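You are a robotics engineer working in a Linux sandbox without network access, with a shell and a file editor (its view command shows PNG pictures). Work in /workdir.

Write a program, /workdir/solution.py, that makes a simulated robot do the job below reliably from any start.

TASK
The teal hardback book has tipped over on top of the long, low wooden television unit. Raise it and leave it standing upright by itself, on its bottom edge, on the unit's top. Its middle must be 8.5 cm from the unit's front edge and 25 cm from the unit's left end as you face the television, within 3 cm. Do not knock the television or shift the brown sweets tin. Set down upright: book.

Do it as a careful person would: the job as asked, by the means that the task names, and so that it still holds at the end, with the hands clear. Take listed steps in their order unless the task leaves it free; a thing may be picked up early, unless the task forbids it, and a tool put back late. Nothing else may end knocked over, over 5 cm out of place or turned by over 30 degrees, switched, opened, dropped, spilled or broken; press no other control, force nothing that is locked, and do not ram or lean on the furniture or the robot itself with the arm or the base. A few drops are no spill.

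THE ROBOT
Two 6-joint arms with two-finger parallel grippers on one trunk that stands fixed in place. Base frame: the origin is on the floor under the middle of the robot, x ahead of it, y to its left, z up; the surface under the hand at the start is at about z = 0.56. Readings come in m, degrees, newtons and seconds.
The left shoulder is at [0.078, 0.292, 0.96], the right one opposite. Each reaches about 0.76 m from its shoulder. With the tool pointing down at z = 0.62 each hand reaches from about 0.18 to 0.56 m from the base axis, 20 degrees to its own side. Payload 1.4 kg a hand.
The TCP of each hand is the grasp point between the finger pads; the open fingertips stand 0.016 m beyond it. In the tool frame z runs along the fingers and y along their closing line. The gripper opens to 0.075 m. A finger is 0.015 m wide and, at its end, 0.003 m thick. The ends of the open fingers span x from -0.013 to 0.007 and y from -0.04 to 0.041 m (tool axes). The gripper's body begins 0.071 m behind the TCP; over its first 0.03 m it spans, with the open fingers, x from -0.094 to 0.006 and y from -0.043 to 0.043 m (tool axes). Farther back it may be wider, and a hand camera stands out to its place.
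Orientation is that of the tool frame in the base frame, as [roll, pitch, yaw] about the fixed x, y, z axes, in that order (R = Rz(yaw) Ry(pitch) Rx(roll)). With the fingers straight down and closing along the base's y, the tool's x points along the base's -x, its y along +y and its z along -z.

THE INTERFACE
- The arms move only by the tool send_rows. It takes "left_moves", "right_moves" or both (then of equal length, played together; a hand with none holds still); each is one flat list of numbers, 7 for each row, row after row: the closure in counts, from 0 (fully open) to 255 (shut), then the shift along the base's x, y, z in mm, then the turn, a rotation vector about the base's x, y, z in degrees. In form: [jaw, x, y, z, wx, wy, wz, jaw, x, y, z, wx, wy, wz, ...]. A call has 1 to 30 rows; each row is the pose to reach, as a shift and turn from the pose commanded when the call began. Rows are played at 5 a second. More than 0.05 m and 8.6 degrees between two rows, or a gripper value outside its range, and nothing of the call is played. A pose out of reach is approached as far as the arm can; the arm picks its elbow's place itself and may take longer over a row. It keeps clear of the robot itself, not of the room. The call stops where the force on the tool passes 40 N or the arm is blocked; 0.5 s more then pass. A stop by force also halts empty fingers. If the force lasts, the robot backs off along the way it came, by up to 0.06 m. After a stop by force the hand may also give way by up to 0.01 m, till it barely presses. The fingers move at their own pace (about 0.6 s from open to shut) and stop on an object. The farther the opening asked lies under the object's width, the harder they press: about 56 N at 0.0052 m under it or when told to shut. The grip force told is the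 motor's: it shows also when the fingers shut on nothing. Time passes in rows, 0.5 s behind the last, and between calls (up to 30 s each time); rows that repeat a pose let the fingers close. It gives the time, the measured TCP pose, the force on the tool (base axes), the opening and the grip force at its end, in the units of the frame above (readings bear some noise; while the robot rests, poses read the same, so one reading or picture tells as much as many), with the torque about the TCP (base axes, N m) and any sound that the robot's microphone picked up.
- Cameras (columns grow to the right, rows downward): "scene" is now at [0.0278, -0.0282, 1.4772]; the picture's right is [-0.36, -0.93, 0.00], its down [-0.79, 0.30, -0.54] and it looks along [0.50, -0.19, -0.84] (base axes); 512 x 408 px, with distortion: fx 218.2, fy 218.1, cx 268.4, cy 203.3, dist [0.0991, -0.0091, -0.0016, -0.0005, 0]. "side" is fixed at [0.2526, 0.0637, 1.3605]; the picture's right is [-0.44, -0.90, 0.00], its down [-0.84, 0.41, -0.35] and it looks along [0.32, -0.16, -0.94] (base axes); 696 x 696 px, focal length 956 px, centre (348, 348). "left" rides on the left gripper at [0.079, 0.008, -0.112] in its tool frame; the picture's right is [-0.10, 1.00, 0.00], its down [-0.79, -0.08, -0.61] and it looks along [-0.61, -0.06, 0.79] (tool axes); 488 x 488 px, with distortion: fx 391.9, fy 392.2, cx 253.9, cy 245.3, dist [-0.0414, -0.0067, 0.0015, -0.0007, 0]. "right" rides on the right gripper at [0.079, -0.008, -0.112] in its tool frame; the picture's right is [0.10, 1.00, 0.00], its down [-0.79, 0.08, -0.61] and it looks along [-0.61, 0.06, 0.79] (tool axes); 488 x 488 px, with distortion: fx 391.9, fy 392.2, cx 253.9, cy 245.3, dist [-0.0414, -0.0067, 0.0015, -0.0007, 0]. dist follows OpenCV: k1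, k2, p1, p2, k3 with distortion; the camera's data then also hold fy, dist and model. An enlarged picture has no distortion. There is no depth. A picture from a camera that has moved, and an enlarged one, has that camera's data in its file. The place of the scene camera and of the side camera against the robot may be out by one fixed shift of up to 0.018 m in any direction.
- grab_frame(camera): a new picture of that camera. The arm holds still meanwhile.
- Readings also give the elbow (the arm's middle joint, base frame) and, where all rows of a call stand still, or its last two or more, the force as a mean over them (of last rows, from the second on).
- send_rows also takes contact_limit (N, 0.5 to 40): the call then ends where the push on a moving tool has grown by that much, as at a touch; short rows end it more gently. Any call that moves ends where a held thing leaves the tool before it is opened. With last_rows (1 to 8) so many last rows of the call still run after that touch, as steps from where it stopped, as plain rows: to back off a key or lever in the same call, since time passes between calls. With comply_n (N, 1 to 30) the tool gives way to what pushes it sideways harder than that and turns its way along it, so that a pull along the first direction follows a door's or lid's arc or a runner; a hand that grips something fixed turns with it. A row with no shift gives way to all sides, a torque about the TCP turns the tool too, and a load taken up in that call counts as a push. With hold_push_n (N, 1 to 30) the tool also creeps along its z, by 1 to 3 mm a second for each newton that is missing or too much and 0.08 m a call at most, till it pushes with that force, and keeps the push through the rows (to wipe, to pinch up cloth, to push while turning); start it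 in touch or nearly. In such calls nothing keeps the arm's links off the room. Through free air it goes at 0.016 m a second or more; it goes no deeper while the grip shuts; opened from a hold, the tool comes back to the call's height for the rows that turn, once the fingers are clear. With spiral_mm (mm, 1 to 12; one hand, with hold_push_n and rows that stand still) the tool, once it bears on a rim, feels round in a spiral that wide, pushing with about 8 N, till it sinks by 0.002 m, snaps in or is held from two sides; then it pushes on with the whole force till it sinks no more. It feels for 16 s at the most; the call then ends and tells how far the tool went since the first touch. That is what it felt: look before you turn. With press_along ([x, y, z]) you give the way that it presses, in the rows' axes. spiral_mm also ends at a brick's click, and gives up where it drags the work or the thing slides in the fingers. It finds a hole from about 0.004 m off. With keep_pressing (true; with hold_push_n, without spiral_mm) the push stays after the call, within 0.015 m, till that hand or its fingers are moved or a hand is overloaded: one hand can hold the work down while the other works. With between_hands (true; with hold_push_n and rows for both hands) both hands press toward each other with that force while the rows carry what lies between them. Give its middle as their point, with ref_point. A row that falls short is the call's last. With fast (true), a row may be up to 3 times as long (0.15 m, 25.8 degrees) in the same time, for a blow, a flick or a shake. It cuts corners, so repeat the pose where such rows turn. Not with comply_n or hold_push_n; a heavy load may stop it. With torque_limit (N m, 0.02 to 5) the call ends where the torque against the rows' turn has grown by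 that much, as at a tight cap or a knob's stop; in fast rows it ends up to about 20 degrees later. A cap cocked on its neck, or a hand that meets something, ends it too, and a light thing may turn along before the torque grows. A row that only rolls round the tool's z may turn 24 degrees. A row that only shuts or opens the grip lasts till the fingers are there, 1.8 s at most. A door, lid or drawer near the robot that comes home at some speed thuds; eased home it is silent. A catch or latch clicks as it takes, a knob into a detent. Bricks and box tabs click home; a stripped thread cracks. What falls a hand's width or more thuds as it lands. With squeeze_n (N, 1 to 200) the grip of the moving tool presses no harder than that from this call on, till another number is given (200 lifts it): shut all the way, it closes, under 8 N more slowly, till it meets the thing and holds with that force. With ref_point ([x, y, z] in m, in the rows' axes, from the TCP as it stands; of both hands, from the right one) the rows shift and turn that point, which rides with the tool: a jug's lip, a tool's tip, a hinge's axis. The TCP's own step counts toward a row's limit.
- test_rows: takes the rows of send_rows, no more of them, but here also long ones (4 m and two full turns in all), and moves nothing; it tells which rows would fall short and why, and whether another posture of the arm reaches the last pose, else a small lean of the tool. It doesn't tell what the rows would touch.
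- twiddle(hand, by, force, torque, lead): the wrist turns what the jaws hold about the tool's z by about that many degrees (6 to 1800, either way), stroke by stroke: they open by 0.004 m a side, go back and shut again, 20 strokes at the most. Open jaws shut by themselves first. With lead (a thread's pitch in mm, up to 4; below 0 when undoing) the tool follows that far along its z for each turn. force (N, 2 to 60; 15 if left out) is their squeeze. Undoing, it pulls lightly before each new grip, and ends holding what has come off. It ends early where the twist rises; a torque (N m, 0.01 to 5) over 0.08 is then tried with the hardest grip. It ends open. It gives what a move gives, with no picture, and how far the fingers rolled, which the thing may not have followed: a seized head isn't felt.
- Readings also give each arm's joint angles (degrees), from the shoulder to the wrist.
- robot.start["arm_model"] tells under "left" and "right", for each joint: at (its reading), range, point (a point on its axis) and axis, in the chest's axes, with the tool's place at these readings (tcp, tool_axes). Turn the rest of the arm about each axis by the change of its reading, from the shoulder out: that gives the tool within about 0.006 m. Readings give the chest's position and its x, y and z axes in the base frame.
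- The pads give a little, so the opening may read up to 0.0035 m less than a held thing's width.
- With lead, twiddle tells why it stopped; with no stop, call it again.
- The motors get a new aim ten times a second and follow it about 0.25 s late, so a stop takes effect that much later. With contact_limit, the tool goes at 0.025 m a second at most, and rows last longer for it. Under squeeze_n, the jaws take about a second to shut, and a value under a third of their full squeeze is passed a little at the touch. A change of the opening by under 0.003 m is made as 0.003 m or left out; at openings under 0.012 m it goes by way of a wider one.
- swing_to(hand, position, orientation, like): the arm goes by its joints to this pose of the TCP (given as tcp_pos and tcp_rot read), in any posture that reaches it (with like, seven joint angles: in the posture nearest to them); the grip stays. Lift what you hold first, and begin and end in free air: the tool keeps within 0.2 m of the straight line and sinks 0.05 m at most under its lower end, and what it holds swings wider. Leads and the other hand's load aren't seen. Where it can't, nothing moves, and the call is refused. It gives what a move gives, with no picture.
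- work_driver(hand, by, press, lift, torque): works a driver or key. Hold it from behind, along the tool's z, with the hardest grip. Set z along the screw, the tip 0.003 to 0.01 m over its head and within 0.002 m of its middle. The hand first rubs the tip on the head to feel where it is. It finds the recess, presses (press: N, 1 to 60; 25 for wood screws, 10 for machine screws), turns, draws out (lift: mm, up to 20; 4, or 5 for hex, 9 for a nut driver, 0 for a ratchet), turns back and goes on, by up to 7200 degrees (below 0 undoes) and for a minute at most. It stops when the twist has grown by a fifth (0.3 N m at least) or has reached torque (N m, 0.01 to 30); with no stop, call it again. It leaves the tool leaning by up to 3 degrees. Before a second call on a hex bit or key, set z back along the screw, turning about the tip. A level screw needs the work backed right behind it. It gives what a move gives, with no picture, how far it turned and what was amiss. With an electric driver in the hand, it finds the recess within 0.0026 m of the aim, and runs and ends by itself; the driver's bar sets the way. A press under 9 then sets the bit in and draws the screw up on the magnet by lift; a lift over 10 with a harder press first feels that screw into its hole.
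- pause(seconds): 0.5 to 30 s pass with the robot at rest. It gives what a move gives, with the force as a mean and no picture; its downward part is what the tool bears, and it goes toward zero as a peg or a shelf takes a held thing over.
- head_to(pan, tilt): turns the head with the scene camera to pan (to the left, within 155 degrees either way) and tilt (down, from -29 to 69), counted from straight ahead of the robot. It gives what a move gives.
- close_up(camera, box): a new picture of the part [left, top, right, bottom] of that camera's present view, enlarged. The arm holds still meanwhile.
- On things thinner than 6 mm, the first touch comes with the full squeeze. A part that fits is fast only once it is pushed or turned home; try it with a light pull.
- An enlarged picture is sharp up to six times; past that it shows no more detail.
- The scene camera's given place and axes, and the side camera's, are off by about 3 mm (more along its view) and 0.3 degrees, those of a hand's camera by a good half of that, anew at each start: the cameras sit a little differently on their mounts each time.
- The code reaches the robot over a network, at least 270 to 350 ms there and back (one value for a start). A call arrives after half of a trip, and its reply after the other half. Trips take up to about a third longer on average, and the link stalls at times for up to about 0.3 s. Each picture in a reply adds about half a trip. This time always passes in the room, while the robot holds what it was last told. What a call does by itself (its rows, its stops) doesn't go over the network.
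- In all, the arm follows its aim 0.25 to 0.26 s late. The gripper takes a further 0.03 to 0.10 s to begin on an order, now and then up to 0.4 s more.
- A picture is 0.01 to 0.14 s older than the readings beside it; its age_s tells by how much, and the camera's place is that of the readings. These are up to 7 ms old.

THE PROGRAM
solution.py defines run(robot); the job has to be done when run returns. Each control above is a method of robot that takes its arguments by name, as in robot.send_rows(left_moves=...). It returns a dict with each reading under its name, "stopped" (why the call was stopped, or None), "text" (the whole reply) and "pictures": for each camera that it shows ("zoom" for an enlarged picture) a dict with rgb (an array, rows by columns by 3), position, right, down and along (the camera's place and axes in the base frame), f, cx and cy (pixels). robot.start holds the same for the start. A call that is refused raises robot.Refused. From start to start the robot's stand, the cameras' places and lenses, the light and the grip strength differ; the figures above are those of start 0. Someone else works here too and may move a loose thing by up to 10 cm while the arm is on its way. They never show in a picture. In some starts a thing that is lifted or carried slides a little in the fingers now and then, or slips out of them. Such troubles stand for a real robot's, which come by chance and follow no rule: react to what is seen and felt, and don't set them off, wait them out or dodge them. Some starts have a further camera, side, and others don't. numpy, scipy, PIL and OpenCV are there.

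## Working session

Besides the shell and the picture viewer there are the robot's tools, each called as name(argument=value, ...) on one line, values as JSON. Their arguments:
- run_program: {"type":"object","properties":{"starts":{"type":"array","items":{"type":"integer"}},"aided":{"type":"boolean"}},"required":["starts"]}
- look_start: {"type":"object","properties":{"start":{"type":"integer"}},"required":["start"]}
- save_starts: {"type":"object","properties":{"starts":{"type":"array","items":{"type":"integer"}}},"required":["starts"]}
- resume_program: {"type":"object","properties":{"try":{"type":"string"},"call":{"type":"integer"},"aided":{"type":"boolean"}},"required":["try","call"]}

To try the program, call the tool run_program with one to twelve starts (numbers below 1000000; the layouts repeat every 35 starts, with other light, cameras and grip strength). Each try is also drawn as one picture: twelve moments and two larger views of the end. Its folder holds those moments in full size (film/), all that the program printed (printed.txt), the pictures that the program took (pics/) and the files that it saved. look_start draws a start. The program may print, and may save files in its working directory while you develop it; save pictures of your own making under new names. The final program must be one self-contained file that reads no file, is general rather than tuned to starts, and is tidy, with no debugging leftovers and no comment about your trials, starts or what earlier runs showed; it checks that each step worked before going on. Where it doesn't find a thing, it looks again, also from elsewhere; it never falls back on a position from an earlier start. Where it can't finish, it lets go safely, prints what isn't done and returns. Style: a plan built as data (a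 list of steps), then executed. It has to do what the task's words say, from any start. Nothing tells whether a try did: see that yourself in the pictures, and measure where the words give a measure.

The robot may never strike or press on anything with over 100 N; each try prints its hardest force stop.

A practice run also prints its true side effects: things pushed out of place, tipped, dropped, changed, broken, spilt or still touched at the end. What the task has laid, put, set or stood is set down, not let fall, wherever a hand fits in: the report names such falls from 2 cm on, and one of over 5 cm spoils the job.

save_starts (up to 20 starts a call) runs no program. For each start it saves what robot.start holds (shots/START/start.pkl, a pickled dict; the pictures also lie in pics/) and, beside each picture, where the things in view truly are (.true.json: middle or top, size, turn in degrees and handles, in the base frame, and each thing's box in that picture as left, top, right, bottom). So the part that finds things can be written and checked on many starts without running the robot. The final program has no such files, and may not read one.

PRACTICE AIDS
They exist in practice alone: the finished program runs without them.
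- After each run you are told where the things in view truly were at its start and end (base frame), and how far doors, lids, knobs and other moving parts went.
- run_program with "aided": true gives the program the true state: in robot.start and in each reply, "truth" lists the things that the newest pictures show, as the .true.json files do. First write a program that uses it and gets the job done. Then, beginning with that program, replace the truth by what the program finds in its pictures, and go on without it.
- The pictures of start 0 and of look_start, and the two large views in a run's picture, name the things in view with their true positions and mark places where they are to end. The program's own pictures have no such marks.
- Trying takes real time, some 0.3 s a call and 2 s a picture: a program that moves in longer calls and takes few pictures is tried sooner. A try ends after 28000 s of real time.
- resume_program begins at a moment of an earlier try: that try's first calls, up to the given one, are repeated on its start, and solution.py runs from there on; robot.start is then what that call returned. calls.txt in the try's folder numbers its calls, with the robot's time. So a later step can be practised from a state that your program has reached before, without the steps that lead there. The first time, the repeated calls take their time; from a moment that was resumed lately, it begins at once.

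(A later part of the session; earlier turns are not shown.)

```bash
cd /workdir && ls && ls dev && wc -l dev/p*.py && cat dev/build.sh && cat dev/p0_head.py dev/p6_job.py
```

```text
dev
pics
runs
shots
solution.py
start0
base0.py
build.sh
e1.py
e2.py
kin.py
lib.py
m1.png
m2.png
m3.png
mont.py
p0_head.py
p1_vision.py
p2_room.py
p3_arm.py
p4_plan.py
p5_motion.py
p6_job.py
p9_debug.py
sheet.py
show.py
t1.py
t10.py
t11.py
t12.py
t13.py
t14.py
t2.py
t3.py
t4.py
t5.py
t6.py
t7.py
t8.py
t9.py
table.py
viz.py
   76 dev/p0_head.py
  227 dev/p1_vision.py
  141 dev/p2_room.py
  206 dev/p3_arm.py
  187 dev/p4_plan.py
  127 dev/p5_motion.py
  324 dev/p6_job.py
   74 dev/p9_debug.py
 1362 total
#!/bin/sh
cd /workdir/dev
if [ "$1" = final ]; then cat p[0-8]_*.py > ../solution.py; else cat p[0-9]_*.py > ../solution.py; fi
python3 -m py_compile ../solution.py && wc -l ../solution.py; rm -rf ../__pycache__
"""Stand the fallen teal book upright at its place on the television unit.

Frames: a pose is a 4 x 4 matrix in the base frame.  The book's own axes are x from spine to
fore-edge, y from bottom to top and z out of the front cover.  The unit's frame has its origin
at the front left corner of the top, x along the front edge and y towards the wall.
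"""
import itertools
from dataclasses import dataclass

import cv2
import numpy as np
from scipy.optimize import minimize
from scipy.spatial.transform import Rotation

GOAL = np.array([0.25, 0.085])            # the book's middle, from the left end and the front edge
TOLERANCE = 0.03
TOP_HEIGHT = 0.56                         # rough height of the unit's top
HALF = np.array([0.08, 0.1175, 0.016])    # half the book's width, height and thickness
BOARD, SQUARE, ROUND = 0.0025, 0.003, 0.004   # cover thickness, its lap over the pages, the spine's bulge
TIN = np.array([0.1, 0.075, 0.035])       # the tin's size
SCREEN_FOOT = 0.07                        # how high above the top the television's picture begins
CORNERS = HALF * np.array(list(itertools.product((-1, 1), repeat=3)))
X, Y, Z = np.eye(3)


class Trouble(Exception):
    """A step did not work."""


# ---------------------------------------------------------------- geometry

def unit(v):
    return np.asarray(v, float) / np.linalg.norm(v)


def turn(vector):
    """Rotation matrix of a rotation vector in degrees."""
    return Rotation.from_rotvec(vector, degrees=True).as_matrix()


def turn_of(matrix):
    return Rotation.from_matrix(matrix[:3, :3]).as_rotvec(degrees=True)


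def angle(a, b):
    return np.degrees(np.arccos(np.clip(unit(a) @ unit(b), -1, 1)))


def pose(rotation=np.eye(3), position=(0, 0, 0)):
    result = np.eye(4)
    result[:3, :3], result[:3, 3] = rotation, position
    return result


def inverse(T):
    return pose(T[:3, :3].T, -T[:3, :3].T @ T[:3, 3])


def carry(T, points):
    return np.asarray(points) @ T[:3, :3].T + T[:3, 3]


def nudged(T, shift=(0, 0, 0), spin=(0, 0, 0)):
    """The pose shifted, and turned about its own origin, in the base's axes."""
    return pose(turn(spin) @ T[:3, :3], T[:3, 3] + shift)


def gap(A, B):
    """The shift and the turn that take pose A to pose B."""
    return B[:3, 3] - A[:3, 3], turn_of(B[:3, :3] @ A[:3, :3].T)


def apart(A, B):
    return tuple(np.linalg.norm(part) for part in gap(A, B))


# ---------------------------------------------------------------- the steps

class Job:
    """The steps of the job, and what is known between them."""

    def __init__(self, robot):
        self.robot, self.head = robot, Head(robot)
        self.arms = {hand: Arm(robot, hand) for hand in ("left", "right")}
        self.room = self.book = self.grasp = self.arm = None
        self.twist = np.zeros(3)      # how far the working hand is truly turned from its reading
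        self.in_hand = None           # the book in the tool's axes, while it is held

    def fold_arms(self):
        for arm in self.arms.values():
            arm.travel([arm.parked(FOLDED), arm.parked()])
            if np.abs(arm.q - arm.parked()).max() > 8:
                raise Trouble(f"the {arm.hand} arm didn't fold")

    def survey(self):
        """Find the book, the unit, the television and the tin, turning the head until they show."""
        reason = "no teal book is in view"
        for pan, tilt in ((0, 50), (-50, 50), (50, 50), (0, 65), (-100, 50), (100, 50)):
            self.head.turn_to(pan, tilt)
            spot = self.head.teal_spot()
            if spot is None:
                continue
            self.head.aim_at(spot)
            try:
                return self.measure(spot)
            except Trouble as trouble:
                reason = trouble
        raise Trouble(reason)

    def measure(self, spot):
        picture = BookPicture(self.head.enlarge(spot, NEAR))
        height, slack = (self.room.frame[2, 3], 0.004) if self.room else (TOP_HEIGHT, 0.012)
        book = find_book(picture, height, slack)
        if not picture.shows(book):
            raise Trouble("what is teal there doesn't look like the book on the unit")
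        if self.room is None:
            wide = self.head.enlarge(spot, WIDE)
            frame, depth = find_unit(wide, lowest(book), book[:3, 3])
            self.room = Room(frame, depth, find_television(wide, frame), None)
        self.book, self.room.tin = book, find_tin(picture, book, self.room.frame, self.room.depth)

    def off_place(self):
        """How far the book's middle is from its place; infinite unless it stands on its bottom edge."""
        if angle(self.book[:3, 1], Z) > 4:
            return np.inf
        return np.linalg.norm(carry(inverse(self.room.frame), self.book[:3, 3])[:2] - GOAL)

    def choose_plan(self):
        """The steps that come next for the book as it lies now."""
        placings = {hand: placing_costs(hand, self.room, self.head.view.position, holds()) for hand in self.arms}
        self.grasp, self.twist = best_grasp(self.book, self.room, placings), np.zeros(3)
        if self.grasp:
            self.arm = self.arms[self.grasp.hand]
            return STAND_UP
        shift = slide_for(self.book, self.room, placings) if abs(self.book[2, 2]) > 0.99 else None
        stroke = None if shift is None else best_stroke(self.book, self.room, shift)
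        if stroke is None:
            raise Trouble("no finger gets behind the book, and it can't be slid to the edge")
        hand, self.touch, self.shift = stroke
        self.arm = self.arms[hand]
        return SLIDE_OUT

    def find_again(self, guess):
        """Find the book that rests on the top near this pose."""
        picture = BookPicture(self.head.enlarge(guess[:3, 3], NEAR))
        height = self.room.frame[2, 3]
        starts = [nudged(guess, shift) for shift in 0.02 * np.array([0 * X, X, -X, Y, -Y])]
        book = best_fit(picture, starts, lambda T: np.r_[resting(height, 0.002)(T), near(guess, 0.03, 5)(T)], 0.025)
        if not picture.shows(book, 0.45):
            raise Trouble("the book doesn't show by the fingers")
        self.book = book

    def go_over_cover(self):
        arm = self.arm
        path = free_path(arm.hand, arm.goal, arm.reach(nudged(self.touch, 0.04 * Z)), self.room, self.book)
        if path is None:
            raise Trouble("there is no free way to the book")
        arm.grip(0)
        arm.travel(path)
        self.check_unmoved()

    def draw_out(self):
        """Press the fingertips on the cover and draw the book along, a little at a time, seeing that it follows."""
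        arm, way, start = self.arm, unit(self.shift), self.book[:3, 3]
        arm.point = TIP
        arm.line(self.touch)
        arm.line(self.touch, force=-PRESS * Z)
        drawn = moved = 0
        while np.linalg.norm(self.shift) - moved > 0.005:
            stride = min(np.linalg.norm(self.shift) - moved, 0.03)
            drawn += stride
            arm.line(nudged(self.touch, drawn * way), force=DRAG * way - PRESS * Z)
            self.find_again(nudged(self.book, stride * way))
            moved = (self.book[:3, 3] - start) @ way
            if (arm.tool[:3, 3] - self.touch[:3, 3]) @ way - moved > 0.025 or drawn - moved > 0.05:
                raise Trouble("the book doesn't follow the fingertips")
        arm.line(arm.tool, force=0 * Z)

    def at_book(self, tool):
        """The reading at which the tool truly has this pose in the book's axes."""
        return nudged(self.book @ tool, spin=-self.twist)

    def check_unmoved(self):
        picture = BookPicture(self.head.enlarge(self.book[:3, 3], NEAR))
        if not picture.shows(self.book, 0.4):
            raise Trouble("the book is no longer where it was")

    def sight(self, shift, spin):
        """Fit the book in the hand's camera, which tells where the hand truly is to within `shift` and `spin`."""
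        tool = self.arm.tool
        photo = self.robot.grab_frame(camera=self.arm.hand)["pictures"][self.arm.hand]
        picture = BookPicture(View(photo, grey_gains(photo["rgb"][-110:])), hollows=1)
        believed = nudged(tool, spin=self.twist)
        truly = lambda seen: self.book @ inverse(seen) @ tool
        prior = lambda seen: near(believed, shift, spin)(truly(seen))
        seen = best_fit(picture, [tool @ inverse(believed) @ self.book], prior, 2.5 * shift)
        if picture.support(seen)[0] < 0.3:
            raise Trouble("the hand's camera doesn't see the book where it should be")
        offset, self.twist = gap(tool, truly(seen))
        self.head.shift = self.head.shift - offset
        self.book, self.room = nudged(self.book, -offset), self.room.shifted(-offset)

    def approach(self):
        """Go to where the hand's camera sees a cover, and from there to just outside the book's edge."""
        arm, outside = self.arm, self.grasp.outside()
        side = np.sign((shoulder(arm.hand) - self.book[:3, 3]) @ self.book[:3, 2])
        views = [self.book @ nudged(outside, [0.03 * outside[0, 0], 0.025, side * off]) for off in (0.07, 0.045, -0.06, 0)]
        for q, margin in zip(*joints_for(arm.hand, np.array(views))):
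            roomy = margin > 0 and arm_clearance(arm.hand, q, self.room.solids() + self.room.shunned()).min() > 0.025
            path = free_path(arm.hand, arm.goal, q, self.room, self.book) if roomy else None
            if path is not None:
                break
        else:
            raise Trouble("there is no free way to the book")
        arm.travel(path)
        self.check_unmoved()
        self.sight(0.015, 4)
        arm.line(self.at_book(nudged(outside, 0.012 * Y)), LADEN)
        self.sight(0.005, 1.5)
        arm.line(self.at_book(outside))
        arm.settle()

    def enter(self):
        self.check_unmoved()
        self.arm.line(self.at_book(self.grasp.entry))
        self.arm.settle(2)
        if apart(self.at_book(self.grasp.entry), self.arm.tool)[0] > 0.012:
            raise Trouble("the fingers didn't get round the book")

    def check_held(self):
        if not 0.8 < self.arm.width / (2 * HALF[2]) < 1.2:
            raise Trouble("the book isn't between the fingers")

    def take(self):
        """Shut lightly, tip the book on its far corner till it is square to the jaws, and only then grip hard."""
        arm, grasp = self.arm, self.grasp
        self.in_hand = inverse(nudged(grasp.held, spin=-self.twist @ self.book[:3, :3]))
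        corners = carry(self.book, CORNERS)
        pivot = CORNERS[np.argmin(corners[:, 2] - 0.1 * np.linalg.norm(corners - arm.tool[:3, 3], axis=1))]
        square = self.book @ grasp.entry @ inverse(grasp.held)
        square = nudged(square, carry(self.book, pivot) - carry(square, pivot))
        square = nudged(square, max(self.room.frame[2, 3] - lowest(square), 0) * Z)
        arm.point = self.in_hand[:3, 3]
        arm.grip(0, squeeze=16)
        arm.line(square @ inverse(self.in_hand), force=WEIGHT / 2 * Z)
        arm.grip(0)
        self.check_held()

    def watch(self):
        """Find the held book with the head's camera; this also follows any slide in the fingers."""
        self.check_held()
        guess = self.arm.tool @ self.in_hand
        picture = BookPicture(self.head.enlarge(guess[:3, 3], NEAR))
        prior = near(guess, 0.015, 8)
        starts = [self.arm.tool @ pose(turn(swing * Y), aside * Y) @ self.in_hand
                  for swing in (0, 25, -25) for aside in (0, 0.02, -0.02)]
        book = best_fit(picture, starts, prior, 0.025)
        if not picture.shows(book, 0.45):
            raise Trouble("the book doesn't show in the hand")
        self.book, self.in_hand = book, inverse(self.arm.tool) @ book
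        self.arm.point = self.in_hand[:3, 3]

    def lift(self):
        """Raise the book straight up till it is clear of the top and the tin."""
        for _ in range(4):
            self.watch()
            room_under = lambda rise: clearance(self.room.solids(), carry(self.book, BOOK_SKIN) + rise * Z).min()
            if room_under(0) > 0.012:
                return
            rise = next(rise for rise in np.arange(0, 0.2, 0.004) if room_under(rise) > 0.024)
            self.arm.line(nudged(self.arm.tool, rise * Z), force=WEIGHT * Z)
            self.arm.settle(1)
        raise Trouble("the book doesn't come clear of the top")

    def over_place(self, height):
        return nudged(leaning(placed(self.room, self.grasp.yaw, self.grasp.lean), self.grasp.lean), height * Z)

    def carry_over(self):
        """Turn the book upright on the way to its place."""
        arm, grasp = self.arm, self.grasp
        (cost,), (grasp.yaw,), (grasp.lean,) = placing_costs(arm.hand, self.room, self.head.view.position,
                                                             inverse(self.in_hand)[None])
        if not np.isfinite(cost):
            raise Trouble("the book's place is out of reach with this hold")
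        path = carrying_path(arm.hand, arm.goal, arm.reach(self.over_place(HOVER) @ inverse(self.in_hand)),
                             self.room, self.in_hand)
        if path is None:
            raise Trouble("there is no free way for the book")
        arm.travel(path, LADEN)

    def steer(self, book, shift, spin, times):
        """Look and correct till the held book has this pose."""
        for _ in range(times):
            self.watch()
            off = apart(self.book, book)
            if off[0] < shift and off[1] < spin:
                return True
            self.arm.learn()
            self.arm.line(book @ inverse(self.in_hand))
        return False

    def set_down(self):
        """Lower the book onto its bottom edge and hand its weight over to the top."""
        arm = self.arm
        self.steer(self.over_place(HOVER), 0.006, 2, 4)
        arm.line(self.over_place(0) @ inverse(self.in_hand))
        arm.trim = np.zeros(6)
        for sink in (0.003, 0.015, 0.03):
            arm.line(self.over_place(-sink) @ inverse(self.in_hand), force=0 * Z)
            self.watch()
            if lowest(self.book) < self.room.frame[2, 3] + 0.005:
                return
        raise Trouble("the book doesn't come down on the top")

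    def let_go(self):
        """Loosen the jaws to a cage, guide the book upright on its bottom edge, and open."""
        arm, lean = self.arm, self.grasp.lean
        upright = on_its_foot(self.book, lean, self.room.frame[2, 3])
        held = inverse(self.book) @ arm.tool
        skews = np.linspace(0, lean, 9)
        tools = [pose(arm.tool[:3, :3], (leaning(upright, lean - skew) @ held)[:3, 3]) for skew in skews]
        arm.follow(arm.reach(tools), GENTLE, openings=cage(skews))
        arm.settle(1)
        for _ in range(4):
            self.find_again(upright)
            if angle(self.book[:3, 1], Z) < 2.5:
                break
            back = 2 * HALF[1] * (Z - self.book[:3, 1]) * [0.9, 0.9, 0]
            arm.learn()
            arm.line(nudged(arm.tool, back))
        else:
            raise Trouble("the book doesn't come upright")
        arm.grip(OPENING)
        self.in_hand = None

    def withdraw(self):
        arm = self.arm
        back = 0.05 * Z if arm.opening == 0 else -RUN_IN * arm.tool[:3, 2]
        arm.trim = np.zeros(6)
        arm.line(arm.tool, force=0 * Z)
        arm.line(nudged(arm.tool, back), LADEN)
        path = free_path(arm.hand, arm.goal, arm.parked(), self.room, self.book)
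        if path is None:
            raise Trouble("there is no free way back")
        arm.travel(path)
        arm.grip(OPENING)
        self.arm = None

    def break_off(self):
        if self.arm is None:
            return
        if self.in_hand is not None:
            if self.arm.width > HALF[2]:
                raise SystemExit
            self.arm.force = 0 * Z
            self.arm.line(self.arm.tool)
            self.arm.grip(OPENING)
            self.in_hand = None
        self.withdraw()


BEGIN = [("fold the arms out of the view", Job.fold_arms)]
LOOK = [("find the book and the furniture", Job.survey)]
SLIDE_OUT = [("bring the fingertips over the cover", Job.go_over_cover),
             ("draw the book over the front edge", Job.draw_out),
             ("withdraw the hand", Job.withdraw)]
STAND_UP = [("bring the hand to the book", Job.approach),
            ("put the fingers round the book", Job.enter),
            ("take hold of the book", Job.take),
            ("lift the book", Job.lift),
            ("carry the book over its place", Job.carry_over),
            ("set the book down", Job.set_down),
            ("let go of the book", Job.let_go),
            ("withdraw the hand", Job.withdraw)]


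def execute(job, plan):
    for name, step in plan:
        try:
            step(job)
        except Trouble as trouble:
            print(f"Could not {name}: {trouble}.")
            job.break_off()
            return False
    return True


def run(robot):
    job = Job(robot)
    execute(job, BEGIN)
    try:
        for _ in range(7):
            if not execute(job, LOOK):
                break
            if job.off_place() < 0.7 * TOLERANCE:
                print(f"The book stands upright, {100 * job.off_place():.1f} cm from its place.")
                return
            execute(job, job.choose_plan())
    except (Trouble, SystemExit) as trouble:
        print("Not done:", trouble)
```

```bash
cd /workdir && cat dev/p4_plan.py dev/p5_motion.py dev/p9_debug.py
```

```text
# ---------------------------------------------------------------- choosing the grasp

DEPTH, RUN_IN, HOVER = 0.02, 0.055, 0.025     # the TCP past the book's edge; the way in; the height before setting down


@dataclass
class Grasp:
    hand: str
    held: np.ndarray       # the tool in the book's axes while it holds the book
    entry: np.ndarray      # the same with open jaws round the book, which may be askew to them
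    yaw: float             # how the book is to stand at its place
    lean: float            # how far it leans as it is set down, to spare the arm's reach
    cost: float

    def outside(self):
        return nudged(self.entry, RUN_IN * Y)


def holds():
    """Ways to hold the book by its top edge: along the edge, at a slant within its plane, either way round."""
    found = []
    for x, slant, way in itertools.product(np.arange(-0.05, 0.051, 0.01), range(-60, 61, 5), (1, -1)):
        z = turn(slant * Z) @ -Y
        found.append(pose(np.c_[np.cross(way * Z, z), way * Z, z], [x, HALF[1] - DEPTH, 0]))
    return np.array(found)


def tight(margin, wanted):
    """A cost for too little of a margin: nothing from the wanted value on, and out of the question at none."""
    return np.where(margin > 0, 20 * np.maximum(1 - margin / wanted, 0) ** 2, np.inf)


def leaning(book, lean):
    """The upright book tipped on its bottom edge; towards its front cover for a positive angle."""
    edge = pose(position=[0, -HALF[1], np.sign(lean) * HALF[2]])
    return book @ edge @ pose(turn(lean * X)) @ inverse(edge)


def placed(room, yaw, lean):
    """The upright book, a little to the near side of its place where the arm is short of reach."""
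    return room.standing(yaw) @ pose(position=np.clip(lean / 2000, -0.01, 0.01) * Z)


def on_its_foot(book, lean, height):
    """Where a leaning book comes to stand when it is tipped upright on its bottom edge."""
    edge = np.array([0, -HALF[1], np.sign(lean) * HALF[2]])
    width = unit(book[:3, 0] * [1, 1, 0])
    upright = np.c_[width, Z, np.cross(width, Z)]
    return pose(upright, [*carry(book, edge)[:2], height] - upright @ edge)


def cage(skew):
    """The opening that leaves a little play round a book that is askew to the fingers."""
    skew = np.radians(np.abs(skew))
    return 2 * HALF[2] / np.cos(skew) + (DEPTH + 0.016) * np.tan(skew) + 0.005


def letting_go(book, lean, held):
    """The tool at the upright book, still slanted as it was when the book leant."""
    tools = book @ held
    tools[..., :3, :3] = (leaning(book, lean) @ held)[..., :3, :3]
    return tools


def placing_costs(hand, room, eye, ways):
    """For each way to hold the book: the least cost of standing it at its place, and the yaw and lean for that."""
    best = np.tile([np.inf, 0, 0], (len(ways), 1))
    for yaw, lean in itertools.product(range(0, 360, 10), range(0, 25, 4)):
        book = room.standing(yaw)
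        lean *= np.sign((shoulder(hand) - book[:3, 3]) @ book[:3, 2])
        book = placed(room, yaw, lean)
        hovering, last = nudged(leaning(book, lean), HOVER * Z), letting_go(book, lean, ways)
        skin = carry(book, BOOK_SKIN)
        q, margin = joints_for(hand, hovering @ ways)
        for tools in (last, last @ pose(position=-RUN_IN * Z)):
            margin = np.minimum(margin, joints_for(hand, tools)[1])
        cost = (tight(margin - 2, 13) + abs(lean) / 4 + (lean / 7) ** 2
                + tight(carry(inverse(room.frame), skin)[:, 1].min() + 0.01, 0.035)
                + tight(clearance(room.solids()[2:] + room.shunned(), skin).min(), 0.035)
                + tight(abs(unit(eye - book[:3, 3]) @ book[:3, 2]), 0.45))
        for i in np.flatnonzero(cost < np.minimum(best[:, 0], 70)):
            _, middles, radii = chain(hand, q[i])
            cost[i] += tight(clearance(room.shunned(), middles[0]) - radii - 0.015, 0.04).max()
            cost[i] += 25 * hidden(eye, carry(hovering, BOOK_SKIN[::5]), middles[0], radii).mean() ** 2
            if cost[i] < best[i, 0]:
                best[i] = cost[i], yaw, lean
    return best.T


def jaw_room(entries, book, room):
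    """The best shift of each entry across the book, and the room that the open fingers then have."""
    shifts = np.arange(-0.016, 0.0161, 0.002)
    fingers = carry_all(entries, FINGERS)
    solids, cover = room.solids(), box(np.eye(4), -HALF, HALF + [0, 0.004, 0])
    spare = np.array([np.minimum(distance(cover, fingers + shift * Z).min(1),
                                 clearance(solids, carry(book, fingers + shift * Z)).min(1) + 0.003) for shift in shifts])
    return shifts[spare.argmax(0)], spare.max(0)


def entry_costs(hand, entries, book, room):
    """Centre each entry in the room that its fingers have, and tell the cost of how tight that is."""
    shift, spare = jaw_room(entries, book, room)
    entries[:, 2, 3] += shift
    q = joints_for(hand, book @ entries)[0]
    _, middles, radii = chain(hand, q)
    return (tight(spare - 0.002, 0.011) + tight(arm_clearance(hand, q, room.shunned()).min(1) - 0.01, 0.04)
            + tight((clearance(room.solids(), middles) - radii).min(1) + 0.008, 0.016))


def best_grasp(book, room, placings):
    """The best grasp with which an arm both gets at the book and can stand it at its place, or None."""
    ways = holds()
    skews = np.array([[pitch, 0, roll] for pitch in range(-30, 31, 5) for roll in range(-30, 31, 5)
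                      if np.hypot(pitch, roll) < 33])
    way, skew = np.repeat(np.arange(len(ways)), len(skews)), np.tile(skews, (len(ways), 1))
    entries = ways[way]
    entries[:, :3, :3] = entries[:, :3, :3] @ turn(skew)
    best, least = None, 150
    for hand, (placing, yaws, leans) in placings.items():
        margin = np.minimum(joints_for(hand, book @ entries)[1],
                            joints_for(hand, book @ pose(position=RUN_IN * Y) @ entries)[1])
        cost = (placing[way] + tight(margin - 1, 12) + (np.linalg.norm(skew, axis=1) / 7) ** 2
                + (ways[way, 0, 3] / 0.025) ** 2)
        for batch in np.array_split(np.argsort(cost), 80):
            if cost[batch[0]] >= least:
                break
            centred = entries[batch]
            total = cost[batch] + entry_costs(hand, centred, book, room)
            if total.min() < least:
                i, least = way[batch[total.argmin()]], total.min()
                best = Grasp(hand, ways[i], centred[total.argmin()], yaws[i], leans[i], least)
    return best


# ---------------------------------------------------------------- sliding a flat book to where it can be grasped

OVERHANG, PRESS, DRAG = 0.066, 15.0, 7.0      # past the seam, in m; the fingertips' push on the cover and along it, in N


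def slide_for(book, room, placings):
    """The shift that brings the book's top edge out over the front of the unit, where it is best grasped."""
    local = inverse(room.frame) @ book
    out = max(-OVERHANG - carry(local, CORNERS)[:, 1].min() - 0.06 * abs(local[0, 1]), 0.04 - local[1, 3])
    skin, things = carry(book, BOOK_SKIN), room.solids()[2:] + room.shunned()
    best, least = None, np.inf
    for along in (0, 0.045, 0.09, -0.045):
        shift = room.frame[:3, :3] @ [along, out, 0]
        passing = [clearance(things, skin + share * shift).min() for share in np.linspace(0, 1, 9)]
        if min(passing) > min(passing[0] - 0.002, 0.015):
            grasp = best_grasp(nudged(book, shift), room, placings)
            if grasp and grasp.cost + 100 * abs(along) < least:
                best, least = shift, grasp.cost + 100 * abs(along)
    return best


def best_stroke(book, room, shift):
    """The hand and the pose with which shut fingertips on the cover draw the book along, and how far; or None."""
    spots = carry(book, list(itertools.product((-0.045, -0.02, 0, 0.02, 0.045), np.arange(-0.08, 0.081, 0.02),
                                               [np.sign(book[2, 2]) * HALF[2]])))
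    inward = room.frame[:3, 1]
    shares = np.clip(((spots - room.frame[:3, 3]) @ inward - 0.01) / max(-shift @ inward, 1e-3), 0, 1)
    askew = np.abs((spots - book[:3, 3]) @ np.cross(Z, unit(shift)))
    stances = list(itertools.product(range(0, 360, 15), (130, 145, 160, 175), range(-120, 121, 30)))
    rotations = Rotation.from_euler("ZYZ", stances, degrees=True).as_matrix()
    spot, stance = np.repeat(np.arange(len(spots)), len(stances)), np.tile(np.arange(len(stances)), len(spots))
    tools = np.tile(np.eye(4), (len(spot), 1, 1))
    tools[:, :3, :3], tools[:, :3, 3] = rotations[stance], spots[spot] - rotations[stance] @ TIP
    ends = tools.copy()
    ends[:, :3, 3] += shares[spot, None] * shift
    below = room.solids() + [box(book, -HALF, HALF)]
    best, least = None, 100
    for hand in ("left", "right"):
        q, margin = joints_for(hand, tools)
        cost = (tight(np.minimum(margin, joints_for(hand, ends)[1]) - 4, 25) + tight(shares[spot] - 0.15, 0.85)
                + (askew[spot] / 0.02) ** 2 + 20 * (1 + tools[:, 2, 2]))
        for batch in np.array_split(np.argsort(cost), 40):
            if cost[batch[0]] >= least:
                break
            _, middles, radii = chain(hand, q[batch])
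            total = (cost[batch] + tight((clearance(room.shunned(), middles) - radii).min(1) - 0.015, 0.05)
                     + tight((clearance(below, middles) - radii).min(1) - 0.005, 0.02))
            if total.min() < least:
                i, least = batch[total.argmin()], total.min()
                best = hand, tools[i], shares[spot[i]] * shift
    return best


# ---------------------------------------------------------------- moving and looking

FOLDED, RAISED = [-20, 120, 65, 90], [-15, 65, -10, 90]      # the second to fifth joints, in degrees
FREE, LADEN, GENTLE = 0.022, 0.012, 0.006                    # metres a row
NEAR, WIDE = 0.2, 0.42                                       # half the width of an enlargement, in focal lengths


class Arm:
    """One arm. Its joints are soft, so the pose that it is told is kept apart from the pose that it reads."""

    def __init__(self, robot, hand):
        self.robot, self.hand = robot, hand
        self.force, self.point = np.zeros(3), TIP      # the force that it is to exert, and with which point of the tool
        self.read(robot.start)
        self.told = self.goal = self.q
        self.trim, self.opening = np.zeros(6), OPENING

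    def read(self, reply):
        q = np.delete(reply[self.hand + "_joint angles"], 2)
        self.q = q - FLEX * torques(self.hand, q, self.point, self.force)[0]
        self.tool = chain(self.hand, self.q)[0][0]
        self.width = reply[self.hand + "_gripper_width"]

    def play(self, angles, openings, **options):
        """Send rows of joint angles and openings."""
        for first in range(0, len(angles), 30):
            part = slice(first, first + 30)
            start, *tools = chain(self.hand, np.vstack([self.told, angles[part]]))[0]
            rows = [[np.clip(255 * (1 - opening / OPENING), 0, 255), *(1000 * gap(start, tool)[0]), *gap(start, tool)[1]]
                    for tool, opening in zip(tools, openings[part])]
            reply = self.robot.send_rows(**{self.hand + "_moves": np.ravel(rows).tolist()}, **options)
            self.read(reply)
            self.told, self.opening = angles[part][-1], openings[part][-1]
            if reply["stopped"]:
                self.told = self.goal = self.q
                self.trim = np.zeros(6)
                raise Trouble(f"the {self.hand} arm was stopped: {reply['stopped']}")

    def follow(self, path, pace, force=None, openings=None):
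        """Go through a path of joint angles, easing in and out; the force changes evenly on the way."""
        path = np.atleast_2d(path)
        forces = np.linspace(self.force, self.force if force is None else force, len(path) + 1)[1:]
        sag = (GIVE + FLEX) * torques(self.hand, path, self.point, forces)
        lead = FRICTION * np.clip(np.diff(np.vstack([self.q, path]), axis=0) / 0.1, -1, 1)
        told = np.clip(path + sag + lead + self.trim, LOW, HIGH)
        openings = np.broadcast_to(self.opening if openings is None else openings, len(path))
        table = np.vstack([[*self.told, self.opening], np.c_[told, openings]])
        tools = chain(self.hand, table[:, :6])[0]
        strides = np.max([*np.transpose([apart(a, b) for a, b in zip(tools, tools[1:])]) / [[1], [220]],
                          np.abs(np.diff(table[:, :6], axis=0)).max(1) / 220], axis=0) / pace
        along = np.r_[0, np.cumsum(strides + 1e-3)]
        count = int(along[-1]) + 3
        speeds = np.minimum(np.minimum(np.arange(count), np.arange(count)[::-1]) + 1, 3)
        rows = np.array([np.interp(along[-1] * np.cumsum(speeds) / speeds.sum(), along, column) for column in table.T]).T
        self.goal, self.force = path[-1], forces[-1]
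        self.play(rows[:, :6], rows[:, 6])

    def settle(self, times=3):
        """Tell the joints to go on by what they fall short."""
        for _ in range(times):
            shift, spin = apart(chain(self.hand, self.goal)[0][0], self.tool)
            if shift < 0.0025 and spin < 0.8:
                return
            self.learn()
            self.follow(self.goal, GENTLE)

    def learn(self):
        self.trim = np.clip(self.trim + 0.8 * (self.goal - self.q), -4, 4)

    def travel(self, path, pace=FREE):
        """A long move, after which the last posture's trim no longer holds."""
        self.trim = np.zeros(6)
        self.follow(path, pace)

    def reach(self, tools):
        """The joint angles for tool poses that have to be within reach."""
        q, margin = joints_for(self.hand, np.array(tools))
        if np.min(margin) < -3:
            raise Trouble(f"the {self.hand} arm doesn't reach that far")
        return np.clip(q, LOW, HIGH)

    def line(self, tool, pace=GENTLE, force=None):
        """Move the tool straight to a pose."""
        shift, spin = gap(self.tool, tool)
        self.follow(self.reach([nudged(self.tool, k * shift, k * spin) for k in np.linspace(0, 1, 9)[1:]]), pace, force)

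    def grip(self, opening, squeeze=200):
        self.play(np.tile(self.told, (6, 1)), np.full(6, opening), squeeze_n=squeeze)

    def parked(self, joints=RAISED):
        """The posture in which the arm is out of the head's view."""
        return np.array([24, *joints, 24])


class Head:
    """The head's camera, whose given place is put right by what a hand's camera sees."""

    def __init__(self, robot):
        self.robot, self.shift = robot, np.zeros(3)
        self.keep(robot.start["pictures"]["scene"])

    def keep(self, picture):
        self.gains = grey_gains(picture["rgb"])
        self.view = View(picture, self.gains, self.shift)

    def turn_to(self, pan, tilt):
        self.robot.head_to(pan=float(np.clip(pan, -150, 150)), tilt=float(np.clip(tilt, 0, 68)))
        self.keep(self.robot.grab_frame(camera="scene")["pictures"]["scene"])

    def aim_at(self, point):
        x, y, z = point - self.view.position
        self.turn_to(np.degrees(np.arctan2(y, x)), np.degrees(np.arctan2(-z, np.hypot(x, y))))

    def enlarge(self, point, size):
        half = size * self.view.f * np.array([1, 0.8])
        middle = np.clip(self.view.project(point), half, self.view.rgb.shape[1::-1] - half)
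        reply = self.robot.close_up(camera="scene", box=[int(edge) for edge in (*(middle - half), *(middle + half))])
        return View(reply["pictures"]["zoom"], self.gains, self.shift)

    def teal_spot(self):
        """Where the largest teal patch in view lies at about the top's height, or None."""
        parts = BookPicture(self.view).parts
        if parts and parts[0].sum() > 60:
            return self.view.at_height(pixels_of(parts[0]).mean(0), TOP_HEIGHT + 0.06)
        return None




# ================================================================ development only
import pickle, time, warnings
warnings.simplefilter("ignore")
np.set_printoptions(precision=1, suppress=True, linewidth=200)
_LOG = []
_TRACE = []
_print = print
def _say(*a): _TRACE.append(" ".join(map(str, a)))
def print(*a): _print(*a); _say("PRINT", *a)
_state = {"job": None, "step": "", "truth": None}
def _rel(job, T):
    if job.room is None or T is None: return ""
    b = inverse(job.room.frame) @ T
    return "c%s up%s yaw%.0f low%.1f" % (b[:3, 3] * 1000, np.degrees(np.arcsin(np.clip(b[2, :3], -1, 1))), np.degrees(np.arctan2(b[1, 0], b[0, 0])), lowest(b) * 1000)
def _tr():
    t = _state["truth"] or {}
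    b, n = t.get("book"), t.get("sweets tin")
    return (" TRUE %s yaw%s tilt%s z%s" % (b["centre"], b.get("yaw"), b.get("tilt"), b.get("foot_top_z")) if b else "") + (" tin %s" % n["centre"] if n else "")
class _Spy:
    def __init__(self, robot): self._r = robot; self.start = robot.start; self.Refused = robot.Refused; self.n = 0
    def __getattr__(self, name):
        f = getattr(self._r, name)
        def g(**kw):
            r = f(**kw); self.n += 1
            if r.get("truth"): _state["truth"] = {t["name"]: t for t in r["truth"]}
            if r.get("stopped") or "short" in r.get("text", ""): _say("   !! call", self.n, name, r.get("stopped"), "|", r["text"][:300].replace("\n", " "))
            for k in r:
                if "sound" in k: _say("   !! sound", self.n, r[k])
            for cam, pic in (r.get("pictures") or {}).items():
                job = _state["job"]
                _LOG.append(dict(tag="%d %s" % (self.n, _state["step"]), cam=cam, pic=pic, n=self.n, truth=_state["truth"], shift=job.head.shift.copy() if job else 0, gains=job.head.gains if job else None, tool=job.arm.tool if job and job.arm else None))
            return r
        return g
_shows = BookPicture.shows
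_support = BookPicture.support
def _sup(self, book):
    s = _support(self, book); _state["support"] = np.round(s, 2).tolist()
    if _LOG: _LOG[-1]["fit"] = book
    return s
BookPicture.support = _sup
def _wrap(cls, name, after):
    f = getattr(cls, name)
    def g(self, *a, **k):
        try: return f(self, *a, **k)
        finally: after(self)
    setattr(cls, name, g)
def _moved(arm):
    s, w = gap(chain(arm.hand, arm.goal)[0][0], arm.tool)
    _say("     #%d %s q%s e%s mm%s deg%.1f w%.1f F%s" % (arm.robot.n, arm.hand[0], arm.q, arm.q - arm.goal, s * 1000, np.linalg.norm(w), arm.width * 1000, arm.force))
_wrap(Arm, "follow", _moved); _wrap(Arm, "grip", _moved)
for _n in ("watch", "measure", "check_unmoved", "find_again"):
    _wrap(Job, _n, lambda job, _n=_n: _say("   #%d %s %s sup%s%s" % (job.robot.n, _n, _rel(job, job.book), _state.get("support"), _tr()) + (" held %s %s" % (inverse(job.in_hand)[:3, 3] * 1000, turn_of(inverse(job.grasp.held) @ inverse(job.in_hand))) if job.in_hand is not None else "")))
_wrap(Job, "sight", lambda job: _say("   #%d sight shift%s twist%s sup%s" % (job.robot.n, job.head.shift * 1000, job.twist, _state.get("support"))))
def _step(name, f):
    def g(job, *a):
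        _state.update(job=job, step=f.__name__); t0 = time.process_time(); _say("*", name, "(call %d)" % job.robot.n)
        try: return f(job, *a)
        finally:
            if f.__name__ == "survey" and job.room: _say("   room", job.room.frame[:3, 3] * 1000, "depth %.3f" % job.room.depth, "tv", job.room.screen * 1000, "tin", None if job.room.tin is None else job.room.tin.ravel() * 1000)
            if f.__name__ == "go_over_cover": _say("   stroke", job.arm.hand, carry(inverse(job.book), job.touch[:3, 3]) * 1000, "z", job.touch[:3, 2] @ job.room.frame[:3, :3] * 100, "shift", job.shift @ job.room.frame[:3, :3] * 1000)
            if f.__name__ in ("approach", "carry_over") and job.grasp:
                G = job.grasp; z = G.held[:3, 2]
                _say("   grasp %s at%s slant%.0f way%.0f skew%s shift%.0f yaw%.0f lean%.0f cost%.1f" % (G.hand, G.held[:3, 3] * 1000, np.degrees(np.arctan2(z[0], -z[1])), G.held[2, 1], turn_of(inverse(G.held) @ G.entry), G.entry[2, 3] * 1000, G.yaw, G.lean, G.cost))
    return g
for _P in (BEGIN, LOOK, SLIDE_OUT, STAND_UP): _P[:] = [(name, _step(name, f), *rest) for name, f, *rest in _P]
_run = run
def run(robot):
    try: _run(_Spy(robot))
    finally:
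        for l in _LOG:
            l["pic"] = dict(l["pic"]); l["pic"]["rgb"] = cv2.imencode(".png", np.ascontiguousarray(l["pic"]["rgb"]))[1]
        pickle.dump(_LOG, open("log.pkl", "wb")); open("trace.txt", "w").write("\n".join(_TRACE) + "\n")
```

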